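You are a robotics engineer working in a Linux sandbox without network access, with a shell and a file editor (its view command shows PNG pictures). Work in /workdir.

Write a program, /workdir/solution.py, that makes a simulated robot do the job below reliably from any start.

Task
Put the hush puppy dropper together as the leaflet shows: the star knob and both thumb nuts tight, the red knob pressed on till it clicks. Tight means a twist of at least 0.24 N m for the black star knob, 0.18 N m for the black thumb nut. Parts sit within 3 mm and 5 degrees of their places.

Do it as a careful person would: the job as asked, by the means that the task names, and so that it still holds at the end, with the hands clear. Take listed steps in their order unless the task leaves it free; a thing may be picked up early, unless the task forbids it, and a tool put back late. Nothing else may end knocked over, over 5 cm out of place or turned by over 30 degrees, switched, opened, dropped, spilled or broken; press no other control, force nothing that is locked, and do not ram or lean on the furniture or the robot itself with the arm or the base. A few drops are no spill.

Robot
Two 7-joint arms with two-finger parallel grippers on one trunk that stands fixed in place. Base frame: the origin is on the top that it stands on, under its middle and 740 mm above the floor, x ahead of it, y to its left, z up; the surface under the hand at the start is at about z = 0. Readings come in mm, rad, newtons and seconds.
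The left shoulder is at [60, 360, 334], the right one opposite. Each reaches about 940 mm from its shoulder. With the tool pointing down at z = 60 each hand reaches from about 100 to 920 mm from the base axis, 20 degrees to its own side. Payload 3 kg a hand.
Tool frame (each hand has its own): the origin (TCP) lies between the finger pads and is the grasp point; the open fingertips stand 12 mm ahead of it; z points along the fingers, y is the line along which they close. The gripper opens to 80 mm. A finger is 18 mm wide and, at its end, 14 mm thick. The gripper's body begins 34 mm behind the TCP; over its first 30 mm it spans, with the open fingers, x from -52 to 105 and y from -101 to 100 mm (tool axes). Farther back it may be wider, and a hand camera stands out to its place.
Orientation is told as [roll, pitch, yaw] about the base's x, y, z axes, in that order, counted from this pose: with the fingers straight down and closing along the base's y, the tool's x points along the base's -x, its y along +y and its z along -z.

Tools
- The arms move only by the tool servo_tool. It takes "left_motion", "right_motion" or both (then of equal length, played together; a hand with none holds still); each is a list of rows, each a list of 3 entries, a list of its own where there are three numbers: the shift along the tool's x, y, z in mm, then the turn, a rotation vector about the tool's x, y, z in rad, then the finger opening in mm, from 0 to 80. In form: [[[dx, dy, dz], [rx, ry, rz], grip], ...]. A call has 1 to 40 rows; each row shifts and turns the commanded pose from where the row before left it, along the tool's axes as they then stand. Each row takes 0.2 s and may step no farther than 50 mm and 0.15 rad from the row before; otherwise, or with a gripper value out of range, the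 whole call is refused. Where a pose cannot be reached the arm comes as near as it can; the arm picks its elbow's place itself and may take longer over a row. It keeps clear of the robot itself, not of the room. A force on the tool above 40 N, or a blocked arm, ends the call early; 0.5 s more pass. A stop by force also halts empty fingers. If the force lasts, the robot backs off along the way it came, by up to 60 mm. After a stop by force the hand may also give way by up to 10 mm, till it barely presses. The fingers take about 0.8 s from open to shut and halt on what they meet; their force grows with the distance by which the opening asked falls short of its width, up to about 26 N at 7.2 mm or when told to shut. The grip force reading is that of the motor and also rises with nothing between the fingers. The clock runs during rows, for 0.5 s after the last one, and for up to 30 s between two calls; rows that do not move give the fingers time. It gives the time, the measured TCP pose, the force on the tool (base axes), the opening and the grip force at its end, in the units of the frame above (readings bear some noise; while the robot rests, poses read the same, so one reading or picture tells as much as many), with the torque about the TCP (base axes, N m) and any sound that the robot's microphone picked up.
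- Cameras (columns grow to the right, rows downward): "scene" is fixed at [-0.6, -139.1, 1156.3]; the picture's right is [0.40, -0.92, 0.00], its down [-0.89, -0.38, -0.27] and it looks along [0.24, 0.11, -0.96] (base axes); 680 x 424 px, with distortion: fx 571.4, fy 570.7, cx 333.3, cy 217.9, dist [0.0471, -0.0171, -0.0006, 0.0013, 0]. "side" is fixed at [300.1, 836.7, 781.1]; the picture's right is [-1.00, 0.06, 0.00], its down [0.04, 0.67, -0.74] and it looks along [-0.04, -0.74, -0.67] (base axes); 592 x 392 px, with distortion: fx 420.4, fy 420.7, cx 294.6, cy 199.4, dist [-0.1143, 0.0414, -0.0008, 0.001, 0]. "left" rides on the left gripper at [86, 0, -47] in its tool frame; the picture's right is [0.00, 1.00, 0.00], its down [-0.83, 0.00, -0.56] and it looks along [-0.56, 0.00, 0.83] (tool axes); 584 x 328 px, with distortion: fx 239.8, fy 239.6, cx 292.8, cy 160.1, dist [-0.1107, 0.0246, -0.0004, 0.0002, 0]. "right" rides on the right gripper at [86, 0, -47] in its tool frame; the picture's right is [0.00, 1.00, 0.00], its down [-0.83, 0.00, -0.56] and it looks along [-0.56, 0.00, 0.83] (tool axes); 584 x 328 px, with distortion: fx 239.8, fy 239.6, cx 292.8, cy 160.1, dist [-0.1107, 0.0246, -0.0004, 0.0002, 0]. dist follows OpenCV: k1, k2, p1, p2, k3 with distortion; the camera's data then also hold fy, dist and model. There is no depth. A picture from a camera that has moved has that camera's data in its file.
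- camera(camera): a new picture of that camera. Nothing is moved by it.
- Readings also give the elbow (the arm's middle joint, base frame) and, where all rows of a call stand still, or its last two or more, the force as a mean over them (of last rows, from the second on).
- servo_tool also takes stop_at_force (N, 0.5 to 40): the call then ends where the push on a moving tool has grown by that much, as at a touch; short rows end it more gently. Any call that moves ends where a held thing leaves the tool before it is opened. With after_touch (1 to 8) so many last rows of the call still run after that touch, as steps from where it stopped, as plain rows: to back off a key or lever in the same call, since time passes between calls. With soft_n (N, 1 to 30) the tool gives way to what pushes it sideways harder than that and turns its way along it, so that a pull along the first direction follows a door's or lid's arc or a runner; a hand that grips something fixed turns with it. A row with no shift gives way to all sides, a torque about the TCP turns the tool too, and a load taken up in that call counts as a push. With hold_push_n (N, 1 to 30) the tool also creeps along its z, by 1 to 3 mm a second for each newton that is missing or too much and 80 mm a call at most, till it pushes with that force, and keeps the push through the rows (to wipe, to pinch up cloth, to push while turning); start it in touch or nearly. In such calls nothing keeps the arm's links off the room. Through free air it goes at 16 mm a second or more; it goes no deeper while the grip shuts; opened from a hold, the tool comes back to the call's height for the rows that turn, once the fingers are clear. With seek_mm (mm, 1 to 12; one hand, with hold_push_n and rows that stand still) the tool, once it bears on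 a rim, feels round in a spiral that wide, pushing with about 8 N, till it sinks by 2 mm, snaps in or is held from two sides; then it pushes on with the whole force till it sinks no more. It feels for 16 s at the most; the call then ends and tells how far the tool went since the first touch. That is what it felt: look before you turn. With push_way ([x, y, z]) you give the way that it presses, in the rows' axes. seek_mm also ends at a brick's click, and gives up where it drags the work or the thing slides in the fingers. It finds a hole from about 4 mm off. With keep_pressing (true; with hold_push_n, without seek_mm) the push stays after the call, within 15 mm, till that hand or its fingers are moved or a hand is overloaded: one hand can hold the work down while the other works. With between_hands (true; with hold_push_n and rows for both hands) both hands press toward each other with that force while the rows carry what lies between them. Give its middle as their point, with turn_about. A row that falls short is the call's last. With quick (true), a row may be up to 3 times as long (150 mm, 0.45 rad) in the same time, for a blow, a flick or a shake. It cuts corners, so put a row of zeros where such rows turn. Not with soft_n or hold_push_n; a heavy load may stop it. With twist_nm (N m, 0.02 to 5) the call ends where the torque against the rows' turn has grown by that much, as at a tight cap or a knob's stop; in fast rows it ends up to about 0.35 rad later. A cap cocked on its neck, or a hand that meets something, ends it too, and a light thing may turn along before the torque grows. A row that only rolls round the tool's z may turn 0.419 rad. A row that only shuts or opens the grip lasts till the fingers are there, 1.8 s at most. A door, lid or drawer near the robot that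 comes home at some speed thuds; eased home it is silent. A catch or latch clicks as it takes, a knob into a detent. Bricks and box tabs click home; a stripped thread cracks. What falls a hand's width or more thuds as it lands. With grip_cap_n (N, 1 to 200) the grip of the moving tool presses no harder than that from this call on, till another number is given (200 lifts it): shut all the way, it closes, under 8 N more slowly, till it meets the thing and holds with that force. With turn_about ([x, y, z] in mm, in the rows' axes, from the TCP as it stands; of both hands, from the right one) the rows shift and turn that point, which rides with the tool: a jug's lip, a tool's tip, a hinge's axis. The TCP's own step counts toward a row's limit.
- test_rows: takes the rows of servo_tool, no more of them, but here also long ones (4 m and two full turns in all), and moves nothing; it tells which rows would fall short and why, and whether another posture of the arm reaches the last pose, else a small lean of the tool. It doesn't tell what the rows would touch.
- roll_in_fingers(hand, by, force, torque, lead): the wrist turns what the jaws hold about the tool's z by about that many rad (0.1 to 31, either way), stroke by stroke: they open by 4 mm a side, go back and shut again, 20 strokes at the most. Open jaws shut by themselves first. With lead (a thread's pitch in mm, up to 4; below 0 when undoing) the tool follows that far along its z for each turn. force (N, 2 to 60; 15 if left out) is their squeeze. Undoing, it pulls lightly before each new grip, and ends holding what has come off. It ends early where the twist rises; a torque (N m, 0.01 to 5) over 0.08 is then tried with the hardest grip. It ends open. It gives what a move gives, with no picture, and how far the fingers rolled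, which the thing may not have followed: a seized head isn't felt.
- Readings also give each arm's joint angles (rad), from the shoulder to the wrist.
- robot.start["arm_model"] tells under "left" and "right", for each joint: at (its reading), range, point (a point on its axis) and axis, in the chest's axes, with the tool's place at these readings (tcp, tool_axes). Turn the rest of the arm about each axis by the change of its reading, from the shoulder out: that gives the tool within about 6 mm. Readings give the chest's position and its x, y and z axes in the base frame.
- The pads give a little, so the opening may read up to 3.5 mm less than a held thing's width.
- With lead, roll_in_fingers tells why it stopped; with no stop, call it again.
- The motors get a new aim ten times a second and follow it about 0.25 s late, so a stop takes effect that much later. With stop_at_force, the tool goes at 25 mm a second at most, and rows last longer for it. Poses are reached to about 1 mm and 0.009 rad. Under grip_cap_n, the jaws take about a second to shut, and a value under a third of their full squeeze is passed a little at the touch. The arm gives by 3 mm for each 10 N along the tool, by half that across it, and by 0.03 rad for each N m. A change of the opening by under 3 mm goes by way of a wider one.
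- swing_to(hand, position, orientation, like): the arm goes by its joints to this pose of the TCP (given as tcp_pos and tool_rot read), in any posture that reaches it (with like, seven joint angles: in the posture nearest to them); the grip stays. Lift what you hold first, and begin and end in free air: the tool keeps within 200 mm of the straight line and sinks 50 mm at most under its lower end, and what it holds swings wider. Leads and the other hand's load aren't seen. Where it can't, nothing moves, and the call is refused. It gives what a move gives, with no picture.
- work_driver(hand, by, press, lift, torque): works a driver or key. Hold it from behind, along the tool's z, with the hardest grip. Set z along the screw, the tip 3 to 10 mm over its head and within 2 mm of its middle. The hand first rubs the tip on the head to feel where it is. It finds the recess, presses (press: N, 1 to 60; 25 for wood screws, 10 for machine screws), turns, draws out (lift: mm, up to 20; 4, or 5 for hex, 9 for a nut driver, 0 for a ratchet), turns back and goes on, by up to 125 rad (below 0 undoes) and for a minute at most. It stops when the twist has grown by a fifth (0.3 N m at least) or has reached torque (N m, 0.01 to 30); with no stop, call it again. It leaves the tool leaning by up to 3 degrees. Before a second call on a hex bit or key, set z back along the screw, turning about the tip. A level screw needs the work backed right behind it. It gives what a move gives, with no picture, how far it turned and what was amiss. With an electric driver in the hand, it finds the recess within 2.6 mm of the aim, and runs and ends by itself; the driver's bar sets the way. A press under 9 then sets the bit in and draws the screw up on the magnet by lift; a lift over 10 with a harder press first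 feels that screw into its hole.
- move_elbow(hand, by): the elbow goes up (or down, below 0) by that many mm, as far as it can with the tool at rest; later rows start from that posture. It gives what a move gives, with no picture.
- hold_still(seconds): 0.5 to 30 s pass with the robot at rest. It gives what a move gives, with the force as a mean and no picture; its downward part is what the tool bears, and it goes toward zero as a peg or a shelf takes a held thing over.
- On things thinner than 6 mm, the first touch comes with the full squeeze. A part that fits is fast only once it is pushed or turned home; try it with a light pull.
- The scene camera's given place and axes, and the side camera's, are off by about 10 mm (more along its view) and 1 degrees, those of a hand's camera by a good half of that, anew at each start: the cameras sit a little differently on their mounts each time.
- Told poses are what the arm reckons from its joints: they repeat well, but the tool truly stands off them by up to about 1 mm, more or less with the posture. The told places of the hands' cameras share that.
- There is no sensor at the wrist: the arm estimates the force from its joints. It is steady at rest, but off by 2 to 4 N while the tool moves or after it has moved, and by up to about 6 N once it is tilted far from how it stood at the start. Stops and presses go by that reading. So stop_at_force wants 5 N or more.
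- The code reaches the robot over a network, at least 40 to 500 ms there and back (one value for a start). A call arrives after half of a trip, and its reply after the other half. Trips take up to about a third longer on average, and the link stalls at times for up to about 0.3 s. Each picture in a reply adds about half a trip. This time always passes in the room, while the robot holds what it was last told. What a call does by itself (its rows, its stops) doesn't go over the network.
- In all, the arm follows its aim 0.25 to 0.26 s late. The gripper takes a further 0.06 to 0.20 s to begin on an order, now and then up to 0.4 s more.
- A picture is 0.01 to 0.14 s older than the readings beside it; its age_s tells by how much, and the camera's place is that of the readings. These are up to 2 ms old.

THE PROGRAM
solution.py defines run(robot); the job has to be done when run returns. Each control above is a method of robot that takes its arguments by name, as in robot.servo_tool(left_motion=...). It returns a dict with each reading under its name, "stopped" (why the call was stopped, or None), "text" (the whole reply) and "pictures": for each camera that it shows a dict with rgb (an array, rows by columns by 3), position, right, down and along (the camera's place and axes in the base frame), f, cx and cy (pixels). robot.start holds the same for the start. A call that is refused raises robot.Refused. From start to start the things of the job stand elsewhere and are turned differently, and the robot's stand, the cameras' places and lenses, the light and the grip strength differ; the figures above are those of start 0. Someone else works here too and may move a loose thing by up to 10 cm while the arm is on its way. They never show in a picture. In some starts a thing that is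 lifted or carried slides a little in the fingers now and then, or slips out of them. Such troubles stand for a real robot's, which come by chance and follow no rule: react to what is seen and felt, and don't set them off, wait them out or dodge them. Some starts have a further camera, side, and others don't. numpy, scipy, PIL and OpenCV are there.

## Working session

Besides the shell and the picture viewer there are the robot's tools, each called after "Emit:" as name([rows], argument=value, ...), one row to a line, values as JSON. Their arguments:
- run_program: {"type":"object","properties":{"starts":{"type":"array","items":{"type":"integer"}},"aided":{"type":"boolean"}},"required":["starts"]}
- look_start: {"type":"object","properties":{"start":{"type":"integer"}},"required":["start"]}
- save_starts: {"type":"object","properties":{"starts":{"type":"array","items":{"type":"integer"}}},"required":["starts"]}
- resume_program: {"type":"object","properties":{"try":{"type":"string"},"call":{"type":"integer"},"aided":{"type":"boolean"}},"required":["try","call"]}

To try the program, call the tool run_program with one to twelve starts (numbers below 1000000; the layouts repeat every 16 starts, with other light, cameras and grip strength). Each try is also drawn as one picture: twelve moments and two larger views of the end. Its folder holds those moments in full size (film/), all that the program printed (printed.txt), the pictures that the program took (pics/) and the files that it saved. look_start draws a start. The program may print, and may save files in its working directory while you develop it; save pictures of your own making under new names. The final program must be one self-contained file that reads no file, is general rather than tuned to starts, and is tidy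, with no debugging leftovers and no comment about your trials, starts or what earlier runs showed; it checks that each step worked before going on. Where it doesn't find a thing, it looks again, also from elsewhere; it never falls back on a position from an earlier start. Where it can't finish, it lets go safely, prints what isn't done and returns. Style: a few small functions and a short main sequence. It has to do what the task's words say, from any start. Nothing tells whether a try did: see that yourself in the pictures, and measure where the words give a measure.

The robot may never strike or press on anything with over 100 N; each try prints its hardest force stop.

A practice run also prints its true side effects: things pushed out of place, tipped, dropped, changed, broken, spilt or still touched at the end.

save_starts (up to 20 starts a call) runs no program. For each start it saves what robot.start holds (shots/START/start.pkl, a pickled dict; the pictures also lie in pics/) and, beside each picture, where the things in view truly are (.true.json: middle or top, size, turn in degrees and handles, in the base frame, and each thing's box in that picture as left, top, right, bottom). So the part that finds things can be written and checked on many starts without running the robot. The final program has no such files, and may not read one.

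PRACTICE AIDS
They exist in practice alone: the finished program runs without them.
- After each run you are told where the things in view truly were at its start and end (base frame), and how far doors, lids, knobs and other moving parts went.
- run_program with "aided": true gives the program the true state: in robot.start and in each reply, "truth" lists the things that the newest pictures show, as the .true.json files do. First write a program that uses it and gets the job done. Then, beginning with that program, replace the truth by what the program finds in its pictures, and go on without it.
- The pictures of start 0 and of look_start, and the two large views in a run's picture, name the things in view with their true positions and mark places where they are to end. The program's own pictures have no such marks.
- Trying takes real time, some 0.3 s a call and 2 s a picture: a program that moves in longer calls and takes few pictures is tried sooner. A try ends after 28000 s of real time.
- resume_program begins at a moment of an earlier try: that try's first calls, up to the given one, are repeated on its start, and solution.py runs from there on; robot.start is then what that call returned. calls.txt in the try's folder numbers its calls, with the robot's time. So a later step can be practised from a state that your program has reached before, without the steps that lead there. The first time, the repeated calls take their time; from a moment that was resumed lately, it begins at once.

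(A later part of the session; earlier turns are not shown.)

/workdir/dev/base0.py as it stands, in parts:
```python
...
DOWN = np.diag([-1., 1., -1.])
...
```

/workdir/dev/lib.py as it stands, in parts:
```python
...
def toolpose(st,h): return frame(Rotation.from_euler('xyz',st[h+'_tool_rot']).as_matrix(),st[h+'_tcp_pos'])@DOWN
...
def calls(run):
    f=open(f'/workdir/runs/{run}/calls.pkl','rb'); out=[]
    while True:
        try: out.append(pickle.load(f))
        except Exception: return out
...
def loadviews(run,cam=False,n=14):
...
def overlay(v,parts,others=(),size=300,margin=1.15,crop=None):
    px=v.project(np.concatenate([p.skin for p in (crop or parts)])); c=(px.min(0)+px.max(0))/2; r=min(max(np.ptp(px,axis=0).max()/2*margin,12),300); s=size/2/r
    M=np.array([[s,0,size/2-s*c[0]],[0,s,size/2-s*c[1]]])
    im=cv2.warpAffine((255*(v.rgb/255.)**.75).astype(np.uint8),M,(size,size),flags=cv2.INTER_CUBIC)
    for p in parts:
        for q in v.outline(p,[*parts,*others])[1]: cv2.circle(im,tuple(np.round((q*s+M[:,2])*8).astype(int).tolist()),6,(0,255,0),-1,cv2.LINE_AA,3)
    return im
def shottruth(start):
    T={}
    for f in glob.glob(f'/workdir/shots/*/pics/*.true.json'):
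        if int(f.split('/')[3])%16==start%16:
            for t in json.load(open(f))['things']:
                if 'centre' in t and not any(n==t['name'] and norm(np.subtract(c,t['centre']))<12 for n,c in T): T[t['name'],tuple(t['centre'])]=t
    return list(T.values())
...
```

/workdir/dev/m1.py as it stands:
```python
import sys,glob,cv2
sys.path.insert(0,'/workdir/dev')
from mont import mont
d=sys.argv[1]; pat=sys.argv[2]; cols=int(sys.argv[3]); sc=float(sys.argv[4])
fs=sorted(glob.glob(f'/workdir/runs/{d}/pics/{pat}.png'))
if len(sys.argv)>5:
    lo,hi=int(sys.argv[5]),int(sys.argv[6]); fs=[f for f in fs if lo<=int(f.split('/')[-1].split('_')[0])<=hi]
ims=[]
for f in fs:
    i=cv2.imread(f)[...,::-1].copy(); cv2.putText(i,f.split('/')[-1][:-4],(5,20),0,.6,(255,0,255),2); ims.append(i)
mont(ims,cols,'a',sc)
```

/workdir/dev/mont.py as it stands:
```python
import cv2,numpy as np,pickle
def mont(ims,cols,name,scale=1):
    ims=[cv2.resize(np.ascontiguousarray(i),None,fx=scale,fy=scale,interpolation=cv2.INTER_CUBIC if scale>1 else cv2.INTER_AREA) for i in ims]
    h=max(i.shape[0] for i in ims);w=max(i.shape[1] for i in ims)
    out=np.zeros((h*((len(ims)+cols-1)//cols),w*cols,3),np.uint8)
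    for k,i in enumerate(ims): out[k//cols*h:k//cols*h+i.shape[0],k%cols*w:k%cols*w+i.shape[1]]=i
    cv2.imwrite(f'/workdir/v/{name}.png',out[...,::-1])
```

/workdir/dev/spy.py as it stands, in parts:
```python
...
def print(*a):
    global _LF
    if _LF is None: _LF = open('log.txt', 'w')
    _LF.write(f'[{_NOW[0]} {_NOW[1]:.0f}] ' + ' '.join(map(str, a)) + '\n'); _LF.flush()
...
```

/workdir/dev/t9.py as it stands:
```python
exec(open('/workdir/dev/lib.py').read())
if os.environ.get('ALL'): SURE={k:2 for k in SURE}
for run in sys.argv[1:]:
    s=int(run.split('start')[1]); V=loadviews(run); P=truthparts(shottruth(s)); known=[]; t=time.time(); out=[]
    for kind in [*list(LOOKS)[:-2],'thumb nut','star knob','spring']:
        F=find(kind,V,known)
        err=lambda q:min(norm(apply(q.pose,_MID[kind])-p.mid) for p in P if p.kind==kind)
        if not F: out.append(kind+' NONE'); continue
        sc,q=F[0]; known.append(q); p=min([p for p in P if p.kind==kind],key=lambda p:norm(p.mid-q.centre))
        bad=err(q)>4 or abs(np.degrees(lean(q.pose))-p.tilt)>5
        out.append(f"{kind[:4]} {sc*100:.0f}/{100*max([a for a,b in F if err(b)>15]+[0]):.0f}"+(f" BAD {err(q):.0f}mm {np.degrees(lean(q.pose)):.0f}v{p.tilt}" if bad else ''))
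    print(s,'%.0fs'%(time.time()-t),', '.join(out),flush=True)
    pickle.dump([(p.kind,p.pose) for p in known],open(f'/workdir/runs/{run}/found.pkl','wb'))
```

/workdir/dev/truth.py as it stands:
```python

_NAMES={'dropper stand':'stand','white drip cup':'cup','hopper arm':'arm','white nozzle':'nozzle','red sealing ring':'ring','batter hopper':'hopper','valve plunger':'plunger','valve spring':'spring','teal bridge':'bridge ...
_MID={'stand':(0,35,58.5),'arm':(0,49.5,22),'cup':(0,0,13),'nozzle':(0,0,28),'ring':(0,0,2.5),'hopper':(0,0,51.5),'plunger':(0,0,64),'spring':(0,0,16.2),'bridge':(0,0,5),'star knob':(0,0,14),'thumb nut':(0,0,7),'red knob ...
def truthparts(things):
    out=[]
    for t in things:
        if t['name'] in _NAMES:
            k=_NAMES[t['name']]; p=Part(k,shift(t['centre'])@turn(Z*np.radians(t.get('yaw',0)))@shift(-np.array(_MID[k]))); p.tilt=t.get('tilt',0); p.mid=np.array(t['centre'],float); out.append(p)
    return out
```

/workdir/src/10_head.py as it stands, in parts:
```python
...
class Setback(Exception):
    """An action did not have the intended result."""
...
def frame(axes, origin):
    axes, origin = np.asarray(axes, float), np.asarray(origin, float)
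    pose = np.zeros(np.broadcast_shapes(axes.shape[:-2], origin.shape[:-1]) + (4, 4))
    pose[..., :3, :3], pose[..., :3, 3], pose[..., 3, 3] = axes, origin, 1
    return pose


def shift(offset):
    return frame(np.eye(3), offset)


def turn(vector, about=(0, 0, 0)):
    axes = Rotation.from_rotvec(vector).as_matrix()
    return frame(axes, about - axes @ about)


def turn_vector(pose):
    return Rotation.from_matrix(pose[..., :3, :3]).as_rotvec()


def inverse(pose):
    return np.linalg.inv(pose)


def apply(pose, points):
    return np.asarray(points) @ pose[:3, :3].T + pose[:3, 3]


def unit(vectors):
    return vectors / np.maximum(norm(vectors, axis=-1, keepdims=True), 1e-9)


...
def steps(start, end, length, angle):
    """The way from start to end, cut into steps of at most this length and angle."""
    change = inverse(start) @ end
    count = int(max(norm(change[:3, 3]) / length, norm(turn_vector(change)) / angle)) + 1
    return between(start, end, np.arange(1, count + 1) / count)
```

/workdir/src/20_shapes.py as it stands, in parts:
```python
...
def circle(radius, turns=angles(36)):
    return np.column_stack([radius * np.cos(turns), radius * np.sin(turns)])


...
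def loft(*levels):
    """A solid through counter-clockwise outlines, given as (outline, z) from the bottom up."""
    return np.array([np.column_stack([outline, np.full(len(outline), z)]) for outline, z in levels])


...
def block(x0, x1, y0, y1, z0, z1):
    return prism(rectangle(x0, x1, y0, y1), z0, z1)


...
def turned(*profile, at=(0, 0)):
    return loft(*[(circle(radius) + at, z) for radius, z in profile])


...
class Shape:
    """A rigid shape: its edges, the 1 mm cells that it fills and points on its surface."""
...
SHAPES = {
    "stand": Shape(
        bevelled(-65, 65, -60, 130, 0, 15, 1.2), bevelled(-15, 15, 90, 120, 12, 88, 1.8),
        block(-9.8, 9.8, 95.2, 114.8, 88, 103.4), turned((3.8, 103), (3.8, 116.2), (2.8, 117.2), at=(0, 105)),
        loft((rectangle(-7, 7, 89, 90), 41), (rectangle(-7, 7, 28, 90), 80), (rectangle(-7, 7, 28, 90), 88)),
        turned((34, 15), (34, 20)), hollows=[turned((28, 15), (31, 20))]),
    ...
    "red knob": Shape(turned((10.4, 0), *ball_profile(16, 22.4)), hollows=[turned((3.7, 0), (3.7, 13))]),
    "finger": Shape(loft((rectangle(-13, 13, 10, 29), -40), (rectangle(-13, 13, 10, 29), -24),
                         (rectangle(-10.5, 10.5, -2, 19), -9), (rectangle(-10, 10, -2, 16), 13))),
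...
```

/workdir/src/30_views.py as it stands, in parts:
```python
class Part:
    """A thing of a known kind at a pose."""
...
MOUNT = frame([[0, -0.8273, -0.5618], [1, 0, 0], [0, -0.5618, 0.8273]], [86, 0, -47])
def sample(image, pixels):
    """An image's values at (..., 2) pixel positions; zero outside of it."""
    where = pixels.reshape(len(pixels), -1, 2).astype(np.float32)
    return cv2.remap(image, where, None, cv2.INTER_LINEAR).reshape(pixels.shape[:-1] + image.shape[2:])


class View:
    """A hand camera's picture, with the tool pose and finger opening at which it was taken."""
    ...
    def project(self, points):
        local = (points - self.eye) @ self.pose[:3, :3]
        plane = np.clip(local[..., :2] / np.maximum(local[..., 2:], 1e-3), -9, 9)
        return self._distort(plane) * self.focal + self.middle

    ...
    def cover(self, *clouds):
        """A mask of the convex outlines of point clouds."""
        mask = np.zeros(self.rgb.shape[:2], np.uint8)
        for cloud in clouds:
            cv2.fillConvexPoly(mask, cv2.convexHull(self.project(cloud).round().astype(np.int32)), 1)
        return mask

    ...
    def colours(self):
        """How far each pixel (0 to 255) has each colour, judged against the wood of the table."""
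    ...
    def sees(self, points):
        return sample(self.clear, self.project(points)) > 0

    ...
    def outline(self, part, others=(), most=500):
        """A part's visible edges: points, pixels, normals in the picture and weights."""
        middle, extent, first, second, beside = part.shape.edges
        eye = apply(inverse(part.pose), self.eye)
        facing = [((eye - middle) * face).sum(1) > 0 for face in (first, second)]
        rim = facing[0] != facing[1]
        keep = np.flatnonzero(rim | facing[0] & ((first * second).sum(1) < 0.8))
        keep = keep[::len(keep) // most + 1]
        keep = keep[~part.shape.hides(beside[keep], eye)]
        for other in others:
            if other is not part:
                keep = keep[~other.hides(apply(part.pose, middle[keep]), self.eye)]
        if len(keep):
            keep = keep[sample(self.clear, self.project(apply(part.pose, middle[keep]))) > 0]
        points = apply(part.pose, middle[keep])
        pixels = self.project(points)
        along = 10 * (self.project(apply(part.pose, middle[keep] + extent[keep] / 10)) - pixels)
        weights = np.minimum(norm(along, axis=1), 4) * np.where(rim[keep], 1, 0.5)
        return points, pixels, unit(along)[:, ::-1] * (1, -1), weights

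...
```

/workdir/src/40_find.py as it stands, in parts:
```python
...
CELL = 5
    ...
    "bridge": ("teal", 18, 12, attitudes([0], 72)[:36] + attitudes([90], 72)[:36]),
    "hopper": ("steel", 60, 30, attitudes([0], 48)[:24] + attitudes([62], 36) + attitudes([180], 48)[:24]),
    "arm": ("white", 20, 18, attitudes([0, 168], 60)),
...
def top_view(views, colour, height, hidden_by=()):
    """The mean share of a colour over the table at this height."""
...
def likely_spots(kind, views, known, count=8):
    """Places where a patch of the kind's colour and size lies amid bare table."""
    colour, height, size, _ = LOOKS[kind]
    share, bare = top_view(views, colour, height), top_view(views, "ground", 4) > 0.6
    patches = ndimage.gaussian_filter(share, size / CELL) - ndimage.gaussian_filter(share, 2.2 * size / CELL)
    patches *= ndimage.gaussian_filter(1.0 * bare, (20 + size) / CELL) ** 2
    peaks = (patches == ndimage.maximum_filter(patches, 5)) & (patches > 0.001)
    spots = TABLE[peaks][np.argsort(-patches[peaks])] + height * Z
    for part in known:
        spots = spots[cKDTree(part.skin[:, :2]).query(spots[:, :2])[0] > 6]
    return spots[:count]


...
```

View /workdir/v/a.png

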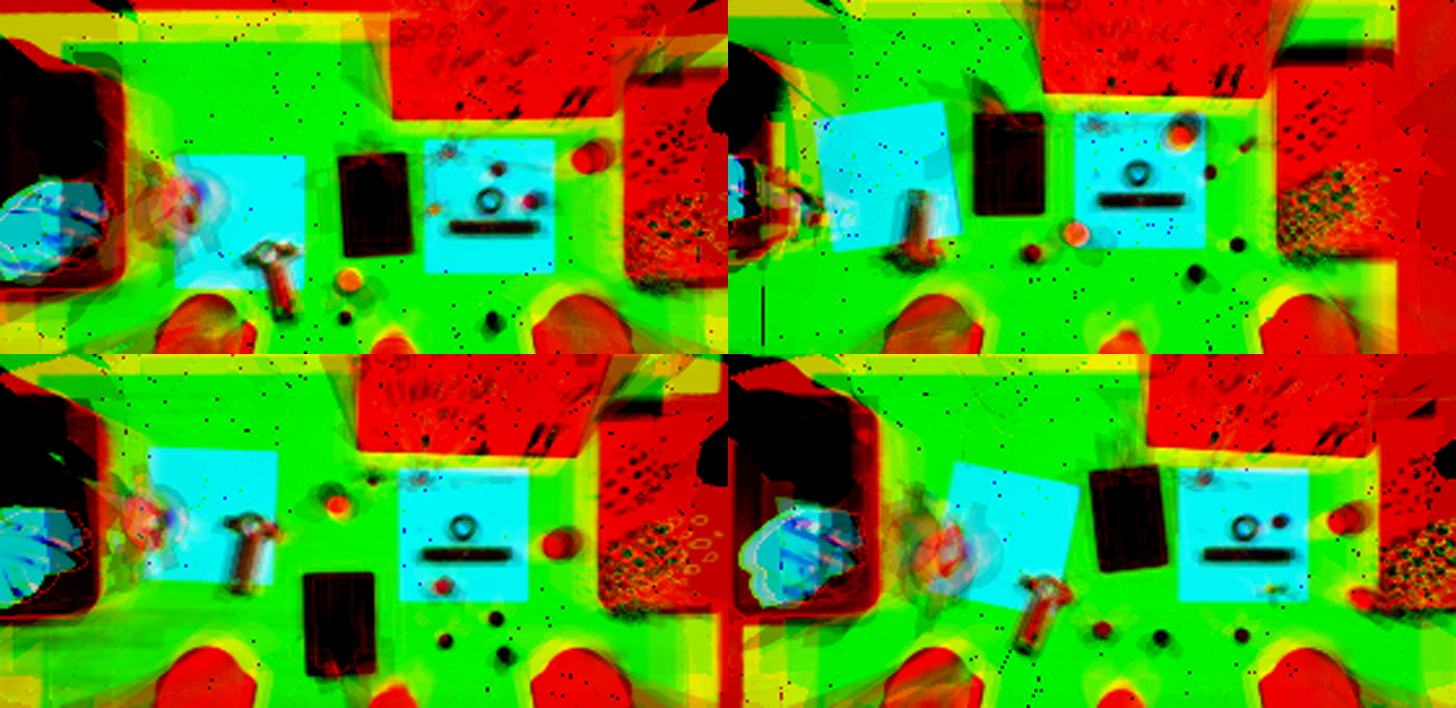

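View /workdir/v/b.png

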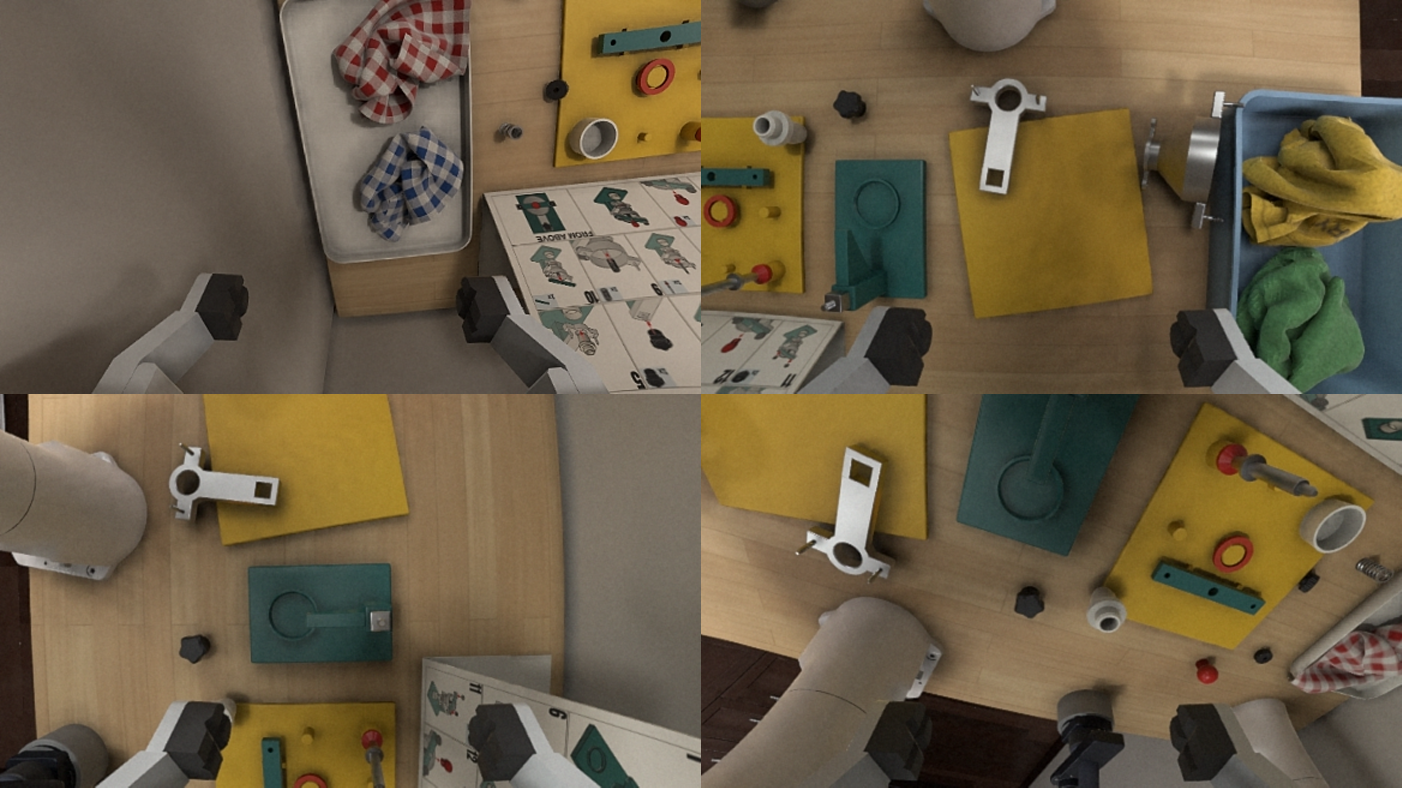

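```bash
cd /workdir && python3 - <<'E'
s=open('src/20_shapes.py').read()
s=s.replace('''    "finger": Shape''','''    "pegs": Shape(
        turned((14, 0), (14, 13)), turned((7, 0), (7, 20), at=(0, 80)), turned((6, 0), (6, 13), at=(85, 0)),
        turned((14, 0), (14, 18), at=(85, 80)), *[block(-68, -32, y - 4, y + 4, 0, 12) for y in (-37, 27)]),
    "finger": Shape''')
open('src/20_shapes.py','w').write(s)
E
cat > dev/t11.py <<'E'
exec(open('/workdir/dev/lib.py').read())
L=pickle.load(open('/workdir/runs/006_start13/log.pkl','rb')); M=pickle.load(open('/workdir/dev/M6_0.pkl','rb'))
V=[View(l['pic'],toolpose(l['st'],l['cam']),l['st'][l['cam']+'_gripper_width'],M) for l in L]
p=Part('pegs',shift([360,-80,8.3]))
ims=[overlay(V[i],[p],size=520) for i in(9,8,7)]
SHAPES['x']=Shape(turned((50,0),(50,60)),block(-95,35,-32,32,60,130),turned((22,130),(22,400),at=(-60,0)))
SHAPES['y']=Shape(turned((80,0),(60,140),(60,300)))
W=loadviews('007_start0')
for v in (V[7],V[19],W[4]):
    i=v.rgb.copy()
    for p in(Part('x',np.eye(4)),Part('y',shift([60,360,0]))):
        for q in v.outline(p)[1]: cv2.circle(i,tuple(q.round().astype(int).tolist()),0,(0,255,0))
    ims.append(i[:,-520:])
mont(ims,3,'a')
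print(likely_spots('hopper',W,[],20))
m=calls('007_start0')[0][2]['arm_model']['right']
for k in m: print(k,np.round(m[k],2).tolist())
E
python3 dev/t11.py
```

```text
[[  20.    0.   60.]
 [  50. -640.   60.]
 [  20.  670.   60.]
 [ 655.  310.   60.]
 [ 660.  420.   60.]
 [ 465.  480.   60.]
 [ 650.  135.   60.]
 [ 195.  210.   60.]
 [ 105. -280.   60.]
 [ 320.  385.   60.]
 [ 160.   85.   60.]
 [ 635.  635.   60.]
 [  20.  270.   60.]
 [ 480.  -20.   60.]
 [ 200.  490.   60.]
 [ 115.  375.   60.]
 [ 465. -155.   60.]
 [ 240. -430.   60.]
 [ 465. -265.   60.]
 [  20.  445.   60.]]
at [-0.05, -0.16, -0.01, 2.18, -0.0, 1.13, -0.06]
range [[-2.86, 2.86], [-1.73, 1.73], [-2.86, 2.86], [0.1, 3.04], [-2.86, 2.86], [-0.58, 3.12], [-3.65, 2.08]]
point [[60.0, -360.0, 0.0], [60.0, -360.0, 0.0], [8.5, -357.4, 311.8], [89.8, -362.5, 325.3], [471.3, -386.2, 235.1], [471.3, -386.2, 235.1], [559.2, -391.7, 128.1]]
axis [[0.0, 0.0, 1.0], [0.05, 1.0, 0.0], [-0.16, 0.01, 0.99], [0.06, 1.0, 0.0], [0.9, -0.06, -0.43], [0.06, 1.0, 0.0], [0.0, 0.0, -1.0]]Traceback (most recent call last):
  File "/workdir/dev/t11.py", line 17, in <module>
    for k in m: print(k,np.round(m[k],2).tolist())
                        ~~~~~~~~^^^^^^^^
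    return _wrapfunc(a, 'round', decimals=decimals, out=out)
    return _wrapit(obj, method, *args, **kwds)
    result = getattr(arr, method)(*args, **kwds)
numpy._core._exceptions._UFuncOutputCastingError: Cannot cast ufunc 'multiply' output from dtype('float64') to dtype('bool') with casting rule 'same_kind'
```

View /workdir/v/a.png

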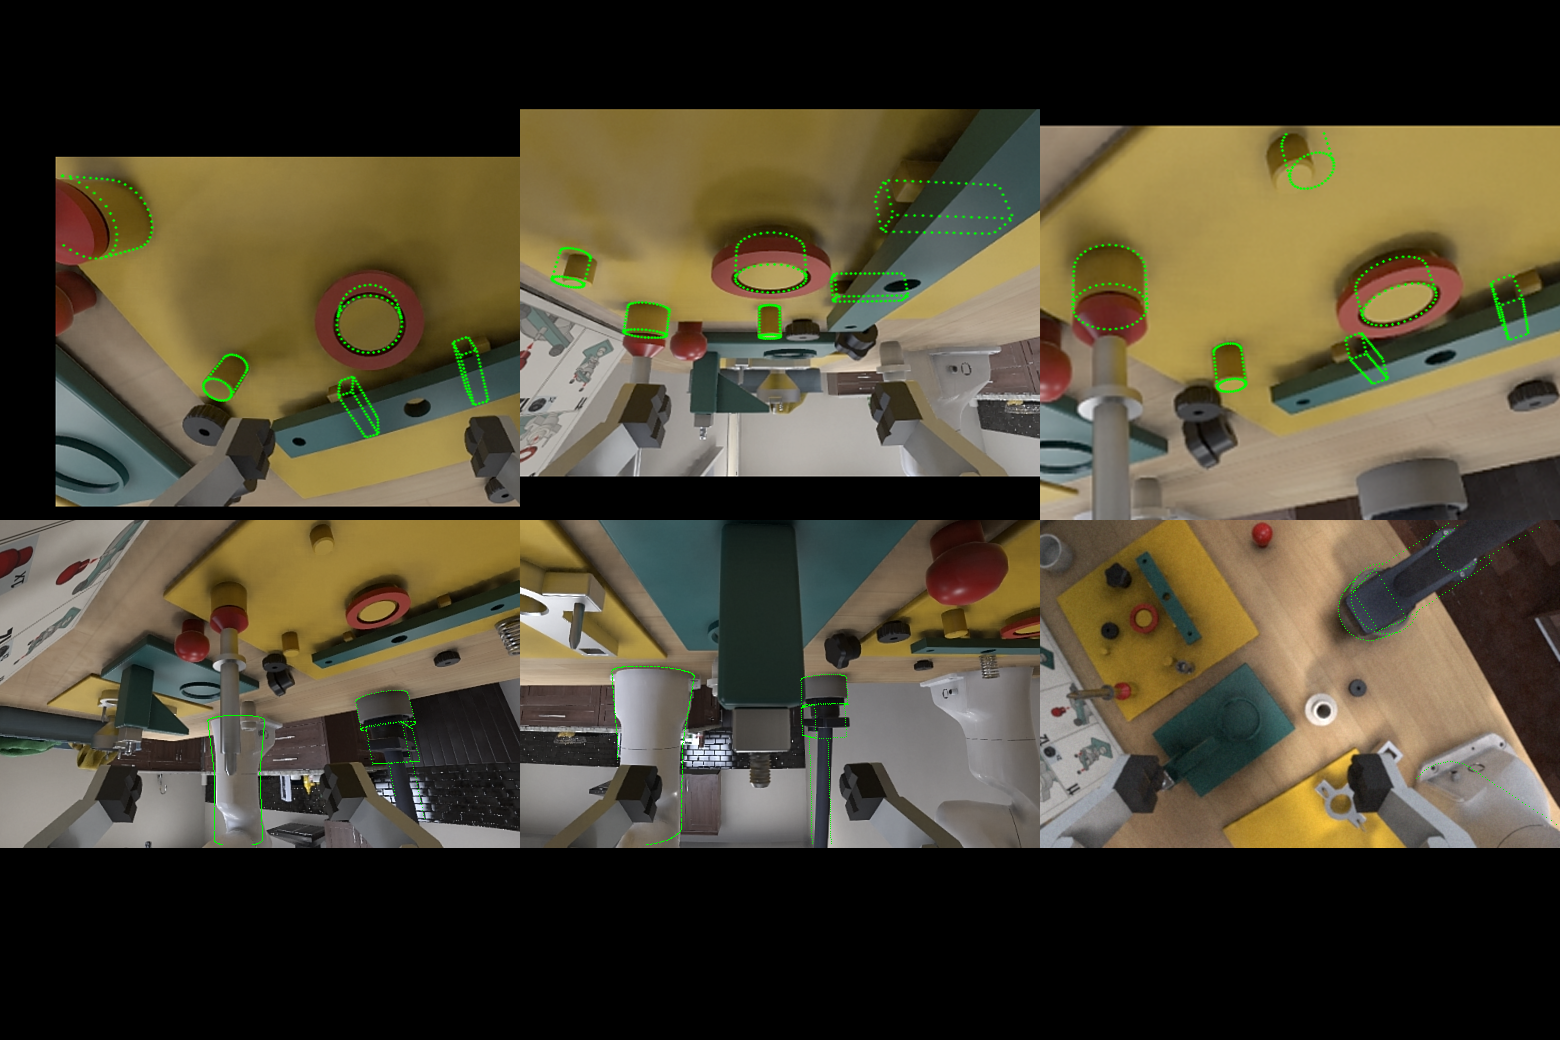

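```bash
cd /workdir && python3 - <<'E'
s=open('src/20_shapes.py').read()
s=s.replace("turned((6, 0), (6, 13), at=(85, 0))","turned((6, 0), (6, 12), at=(90, 0))").replace("block(-68, -32, y - 4, y + 4, 0, 12) for y in (-37, 27)","block(-68, -32, y - 4, y + 4, 0, 8) for y in (-43, 33)")
open('src/20_shapes.py','w').write(s)
s=open('src/40_find.py').read()
s=s.replace('''    patches = ndimage.gaussian_filter(share, size / CELL) - ndimage.gaussian_filter(share, 2.2 * size / CELL)
    patches *= ndimage.gaussian_filter(1.0 * bare, (20 + size) / CELL) ** 2
''','''    xx, xy, yy = (ndimage.gaussian_filter(share, size / CELL, order, mode="nearest") for order in ((2, 0), 1, (0, 2)))
    patches = -(xx + yy + np.hypot(xx - yy, 2 * xy)) * (size / CELL) ** 2
    patches *= ndimage.gaussian_filter(1.0 * bare, (20 + size) / CELL, mode="constant")
''').replace('"steel", 60, 30','"steel", 55, 25')
open('src/40_find.py','w').write(s)
E
export OMP_NUM_THREADS=1 OPENBLAS_NUM_THREADS=1; python3 dev/t9.py 007_start{0,1,3,4,5,7} & python3 dev/t9.py 007_start{8,9,11,12,13,15}; wait
```

```text
0 8s stan 61/0, brid 83/0, hopp 68/19, arm 66/16, ring 70/25, plun 59/0, red  81/0, cup 77/26, nozz 64/0, thum 84/0, thum 87/0, star 71/0, spri 72/0
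8 17s stan 68/0, brid 83/0, hopp 20/20 BAD 572mm 0v0, arm 78/20, ring 73/29, plun 62/0, red  80/0, cup 81/30, nozz 72/0, thum 86/0, thum 87/0, star 71/0, spri 61/43
1 16s stan 66/0, brid 79/0, hopp 28/28 BAD 608mm 55v62, arm 75/25, ring 78/27, plun 61/0, red  85/0, cup 84/0, nozz 71/0, thum 89/0, thum 77/40, star 73/0, spri 64/0
3 8s stan 66/0, brid 81/0, hopp 62/24, arm 72/0, ring 75/15, plun 63/0, red  86/0, cup 86/31, nozz 70/0, thum 85/0, thum 85/0, star 72/0, spri 69/0
9 20s stan 64/0, brid 80/0, hopp 38/34 BAD 15mm 61v62, arm 66/26, ring 70/23, plun 55/0, red  76/0, cup 76/0, nozz 68/0, thum 83/0, thum 88/0, star 76/0, spri 51/38
11 10s stan 60/0, brid 84/0, hopp 54/17, arm 68/16, ring 68/24, plun 57/0, red  76/0, cup 78/33, nozz 65/0, thum 82/0, thum 83/0, star 71/0, spri 68/0
4 16s stan 66/0, brid 83/0, hopp 20/20 BAD 651mm 0v0, arm 68/17, ring 73/28, plun 60/0, red  87/0, cup 80/0, nozz 67/0, thum 92/0, thum 79/36, star 69/0, spri 48/42 BAD 3mm 83v90
12 14s stan 57/0 BAD 4mm 0v0, brid 74/0, hopp 55/17, arm 61/21, ring 70/28, plun 50/0, red  78/0, cup 81/37, nozz 63/0, thum 82/0, thum 76/36, star 67/0, spri 61/43
5 15s stan 67/0, brid 81/0, hopp 20/20 BAD 531mm 0v0, arm 73/23, ring 77/21, plun 63/0, red  91/0, cup 80/32, nozz 69/0, thum 89/0, thum 87/0, star 73/23, spri 60/44
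7 15s stan 71/0, brid 82/0, hopp 39/39 BAD 448mm 55v0, arm 73/28, ring 76/27, plun 63/0, red  83/0, cup 83/0, nozz 76/0, thum 89/0, thum 84/0, star 75/0, spri 70/0
13 19s stan 60/0, brid 83/0, hopp 35/35 BAD 702mm 56v0, arm 71/33, ring 73/22, plun 60/0, red  76/0, cup 85/29, nozz 62/0, thum 88/0, thum 84/0, star 65/26, spri 64/0
15 10s stan 66/0, brid 78/0, hopp 61/23, arm 73/25, ring 72/24, plun 58/0, red  84/0, cup 77/32, nozz 68/29, thum 84/0, thum 83/0, star 73/0, spri 63/0
```

```bash
cd /workdir && cat > src/50_arm.py <<'E'

# ---------------------------------------------------------------- the arms

class Arm:
    """One arm with its gripper and camera. load is the held part, posed in the tool's frame."""

    def __init__(self, robot, side, readings):
        self.robot, self.side, self.readings = robot, side, readings
        self.mount, self.opening, self.load = MOUNT, 80.0, None
        model = readings["arm_model"][side]
        chest = frame(np.transpose(readings["chest axes"]), readings["chest position"])
        self.zero, self.limits = np.array(model["at"]), np.transpose(model["range"])
        self.points, self.axes = apply(chest, model["point"]), unit(model["axis"] @ chest[:3, :3].T)
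        self.zero_pose = chest @ frame(np.transpose(model["tool_axes"]), model["tcp"])

    def chain(self, joints):
        """For rows of joint angles: the tool poses, and each joint's point and axis."""
        pose, points, axes = np.tile(np.eye(4), (len(joints), 1, 1)), [], []
        for angle, point, axis in zip((joints - self.zero).T, self.points, self.axes):
            points.append(pose[:, :3, :3] @ point + pose[:, :3, 3])
            axes.append(pose[:, :3, :3] @ axis)
            pose = pose @ turn(angle[:, None] * axis, point)
        return pose @ self.zero_pose, np.stack(points, 1), np.stack(axes, 1)

    def postures(self, goals):
        """Elbow-up joint angles for tool poses, and their strain: infinite where out of reach."""
        wrist = goals[:, :3, 3] - 200 * goals[:, :3, 2] - self.points[0]
        bearing = np.arctan2(wrist[:, 1], wrist[:, 0])
        yaw = np.arctan2(-goals[:, 1, 0] - goals[:, 0, 1], goals[:, 1, 1] - goals[:, 0, 0])
        joints, middle = np.tile([0, 0, 0, 2.3, 0, 0.85, 0], (len(goals), 1)), self.limits[:, 6].mean()
        joints[:, 0] = self.axes[0, 2] * bearing
        joints[:, 6] = (self.axes[0, 2] * (bearing - yaw) - middle + np.pi) % (2 * np.pi) + middle - np.pi
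        for _ in range(40):
            pose, points, axes = self.chain(joints)
            error = np.hstack([(goals - pose)[:, :3, 3], 250 * turn_vector(goals @ inverse(pose))])
            effect = np.concatenate([np.cross(axes, pose[:, None, :3, 3] - points), 250 * axes], 2)
            step = effect @ np.linalg.solve(effect.transpose(0, 2, 1) @ effect + 400 * np.eye(6), error[..., None])
            step = step[..., 0] / np.maximum(abs(step).max(1) / 0.25, 1)
            joints = np.clip(joints + step, self.limits[0] + 0.1, self.limits[1] - 0.1)
        spare = np.minimum(joints - self.limits[0], self.limits[1] - joints)
        strain = np.exp(-spare / 0.15).sum(1) + np.exp(-(joints[:, 3] - 0.6) / 0.2) + 0.3 * joints[:, 2] ** 2
        return joints, np.where(norm(error, axis=1) < 1, strain, np.inf)

    def links(self, joints):
        """Points along the upper arm, forearm and wrist."""
        corners = self.chain(joints)[1][:, [1, 3, 4, 6]]
        return np.concatenate(np.linspace(corners[:, :-1], corners[:, 1:], 6), 1)

    def reading(self, name):
        return np.array(self.readings[f"{self.side}_{name}"], float)

    @property
    def pose(self):
        return frame(Rotation.from_euler("xyz", self.reading("tool_rot")).as_matrix(), self.reading("tcp_pos")) @ DOWN

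    @property
    def width(self):
        return float(self.reading("gripper_width"))

    def call(self, tool, **arguments):
        try:
            reply = getattr(self.robot, tool)(**arguments)
        except self.robot.Refused as refusal:
            raise Setback(f"{tool} was refused ({refusal})") from None
        self.readings.update(reply)
        return reply

    def rows(self, poses):
        changes = inverse([self.pose, *poses[:-1]]) @ poses
        return [[change[:3, 3].tolist(), turn_vector(change).tolist(), self.opening] for change in changes]

    def servo(self, poses, **options):
        return self.call("servo_tool", **{f"{self.side}_motion": self.rows(poses)}, **options)

    def can_follow(self, *goals):
        return "every row is in reach" in self.call("test_rows", **{f"{self.side}_motion": self.rows(goals)})["text"]

    def glide(self, goal, step=30):
        """Moves straight through free air."""
        poses = steps(self.pose, goal, step, 0.12)
        for first in range(0, len(poses), 40):
            if stop := self.servo(poses[first:first + 40])["stopped"]:
                raise Setback(f"the {self.side} hand was stopped ({stop})")

    def feel(self, goal, force=6):
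        """Moves straight and slowly; tells whether a touch ended the move."""
        return bool(self.servo(steps(self.pose, goal, 4, 0.05), stop_at_force=force)["stopped"])

    def push(self, force, rows=5, **options):
        """Presses straight down with this force."""
        return self.servo([self.pose] * rows, hold_push_n=force, push_way=(-self.pose[2, :3]).tolist(), **options)

    def swing(self, goal):
        orientation = Rotation.from_matrix((goal @ DOWN)[:3, :3]).as_euler("xyz")
        reply = self.call("swing_to", hand=self.side, position=goal[:3, 3].tolist(),
                          orientation=orientation.tolist(), like=self.postures(goal[None])[0][0].tolist())
        if reply["stopped"]:
            raise Setback(f"the {self.side} arm was stopped ({reply['stopped']})")

    def grip(self, opening, force=200):
        self.opening = float(np.clip(opening, 0, 80))
        self.servo([self.pose] * 3, grip_cap_n=force)

    def look(self):
        self.call("hold_still", seconds=0.5)
        picture = self.call("camera", camera=self.side)["pictures"][self.side]
        return View(picture, self.pose, self.width, self.mount)


# ---------------------------------------------------------------- free space

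def hand_boxes(width, opening):
    """The hand's half on tool +y as boxes: lower and upper corners, and the gap wanted round each."""
    inner, outer = width / 2, opening / 2
    boxes = np.array([(-9.5, inner, -9, 9.5, outer + 15, 10.5, 3), (-11, inner, -17, 11, outer + 22, -9, 4),
                      (-12, inner + 6, -34, 12, outer + 27, -17, 4), (-32, 0, -110, 32, 103, -34, 8),
                      (-52, 0, -95, 105, 22, -34, 8), (-55, 0, -210, 55, 55, -110, 20)])
    return boxes[:, :3], boxes[:, 3:6], boxes[:, 6]


def hand_gaps(boxes, tool, points):
    """The distances of points from the hand, in units of the wanted gap."""
    low, high, wanted = boxes
    local = (points - tool[:3, 3]) @ tool[:3, :3]
    local[:, 1] = abs(local[:, 1])
    near = (local[:, 2] < 22) & (local[:, 1] < 130) & (abs(local[:, 0] - 20) < 120)
    gaps, local = np.full(len(points), 9.0), local[near, None]
    gaps[near] = (norm(local - np.clip(local, low, high), axis=2) / wanted).min(1)
    return gaps


def gap_cost(gaps):
    return 2 * np.exp(-2 * np.maximum(gaps, 0)) + BLOCKED * (gaps < 0.15)


def column(x, y, radius, top):
    return loft(*[(circle(radius) + (x, y), z) for z in range(top, 0, -20)]).reshape(-1, 3)


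BLOCKED = 100
TRUNK = np.vstack([column(0, 0, 52, 135), column(0, 0, 25, 135), column(-60, 0, 28, 900),
                   column(60, 360, 85, 420), column(60, -360, 85, 420)])


class Room:
    """What is known of the table: loose and seated parts, the boards, and space not seen to be free."""

    def __init__(self):
        self.loose, self.seated, self.fixtures = [], [], []
        self.floor, self.bare = np.zeros(TABLE.shape[:2]), np.zeros(TABLE.shape[:2], bool)
        self.unseen = np.zeros((0, 3))

    def things(self, without=None):
        return [part for part in self.loose + self.seated + self.fixtures if part is not without]

    def chart(self, views):
        """Maps the boards and the bare table, and clears the space through which they were seen."""
        outlines = [part.skin for part in self.loose + self.seated]
        yellow = ndimage.binary_opening(top_view(views, "yellow", 8) > 0.5, iterations=2)
        patches, count = ndimage.label(ndimage.binary_closing(yellow, iterations=2))
        self.floor[:] = 0
        for label in range(1, count + 1):
            cv2.fillConvexPoly(self.floor, cv2.convexHull(np.argwhere(patches.T == label)), 8)
        self.bare = top_view(views, "ground", 4, outlines) > 0.6
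        self.unseen = (TABLE[::3, ::3, None] + np.arange(20, 300, 15)[:, None] * Z).reshape(-1, 3)
        for view in views:
            ground = cv2.morphologyEx(np.uint8(view.colours["ground"] > 128), cv2.MORPH_OPEN, np.ones((7, 7)))
            known = cv2.morphologyEx(ground | view.cover(*outlines), cv2.MORPH_CLOSE, np.ones((11, 11)))
            landing = view.eye + (self.unseen - view.eye) * view.eye[2] / np.maximum(view.eye - self.unseen, 1)[:, 2:]
            on_table = self.lookup(ndimage.binary_fill_holes(self.bare), landing) > 0
            self.unseen = self.unseen[~(on_table & (sample(known * view.clear, view.project(self.unseen)) > 0))]

    @staticmethod
    def lookup(chart, points):
        return sample(chart.astype(np.float32), (points - TABLE[0, 0])[..., 1::-1] / CELL)

    def obstacles(self, without=None):
        return np.vstack([TRUNK, *[part.skin for part in self.things(without)]])

    def crowding(self, tools, width, opening, without=None):
        """A cost for each tool pose that grows as the hand nears anything."""
        boxes = low, high, wanted = hand_boxes(width, opening)
        corners = np.array([np.where(pick, low, high) * (1, side, 1) for *pick, side in product(*[(0, 1)] * 3, (1, -1))])
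        middle, spread = tools[:, :3, 3].mean(0), norm(np.ptp(tools[:, :3, 3], axis=0)) + 260
        solid, unseen = (cloud[norm(cloud - middle, axis=1) < spread] for cloud in (self.obstacles(without), self.unseen))
        risk, costs = 0.01 + 0.3 * np.exp(-unseen[:, 2] / 40), []
        for tool in tools:
            placed = apply(tool, corners)
            gap = ((placed[..., 2] - self.lookup(self.floor, placed)) / wanted).min()
            costs.append(gap_cost(2 * gap))
            if costs[-1] < BLOCKED:
                costs[-1] += gap_cost(hand_gaps(boxes, tool, solid).min(initial=9))
                costs[-1] += risk[hand_gaps(boxes, tool, unseen) < 1].sum()
        return np.array(costs)

    def free_spots(self, radius, without):
        """Places on the table or a board with this much level, empty room round them."""
        empty = self.bare & (ndimage.morphological_gradient(self.floor, 3) == 0)
        spots = (TABLE + self.floor[..., None] * Z)[ndimage.distance_transform_edt(empty) * CELL > min(radius, 50)]
        return spots[cKDTree(self.obstacles(without)[:, :2]).query(spots[:, :2])[0] > radius]

E
python3 - <<'E'
s=open('/workdir/src/30_views.py').read()
s=s.replace('''    where = pixels.reshape(len(pixels), -1, 2).astype(np.float32)
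    return cv2.remap(image, where, None, cv2.INTER_LINEAR).reshape(pixels.shape[:-1] + image.shape[2:])
''','''    count = pixels.size // 2
    where = np.zeros((count // 64 + 1, 64, 2), np.float32)
    where.reshape(-1, 2)[:count] = pixels.reshape(-1, 2)
    values = cv2.remap(image, where, None, cv2.INTER_LINEAR).reshape(where.size // 2, -1)
    return values[:count].reshape(pixels.shape[:-1] + image.shape[2:])
''').replace('''        if len(keep):
            keep = keep[sample(self.clear, self.project(apply(part.pose, middle[keep]))) > 0]
''','''        keep = keep[self.sees(apply(part.pose, middle[keep]))]
''')
open('/workdir/src/30_views.py','w').write(s)
E
```

```text
(no output)
```

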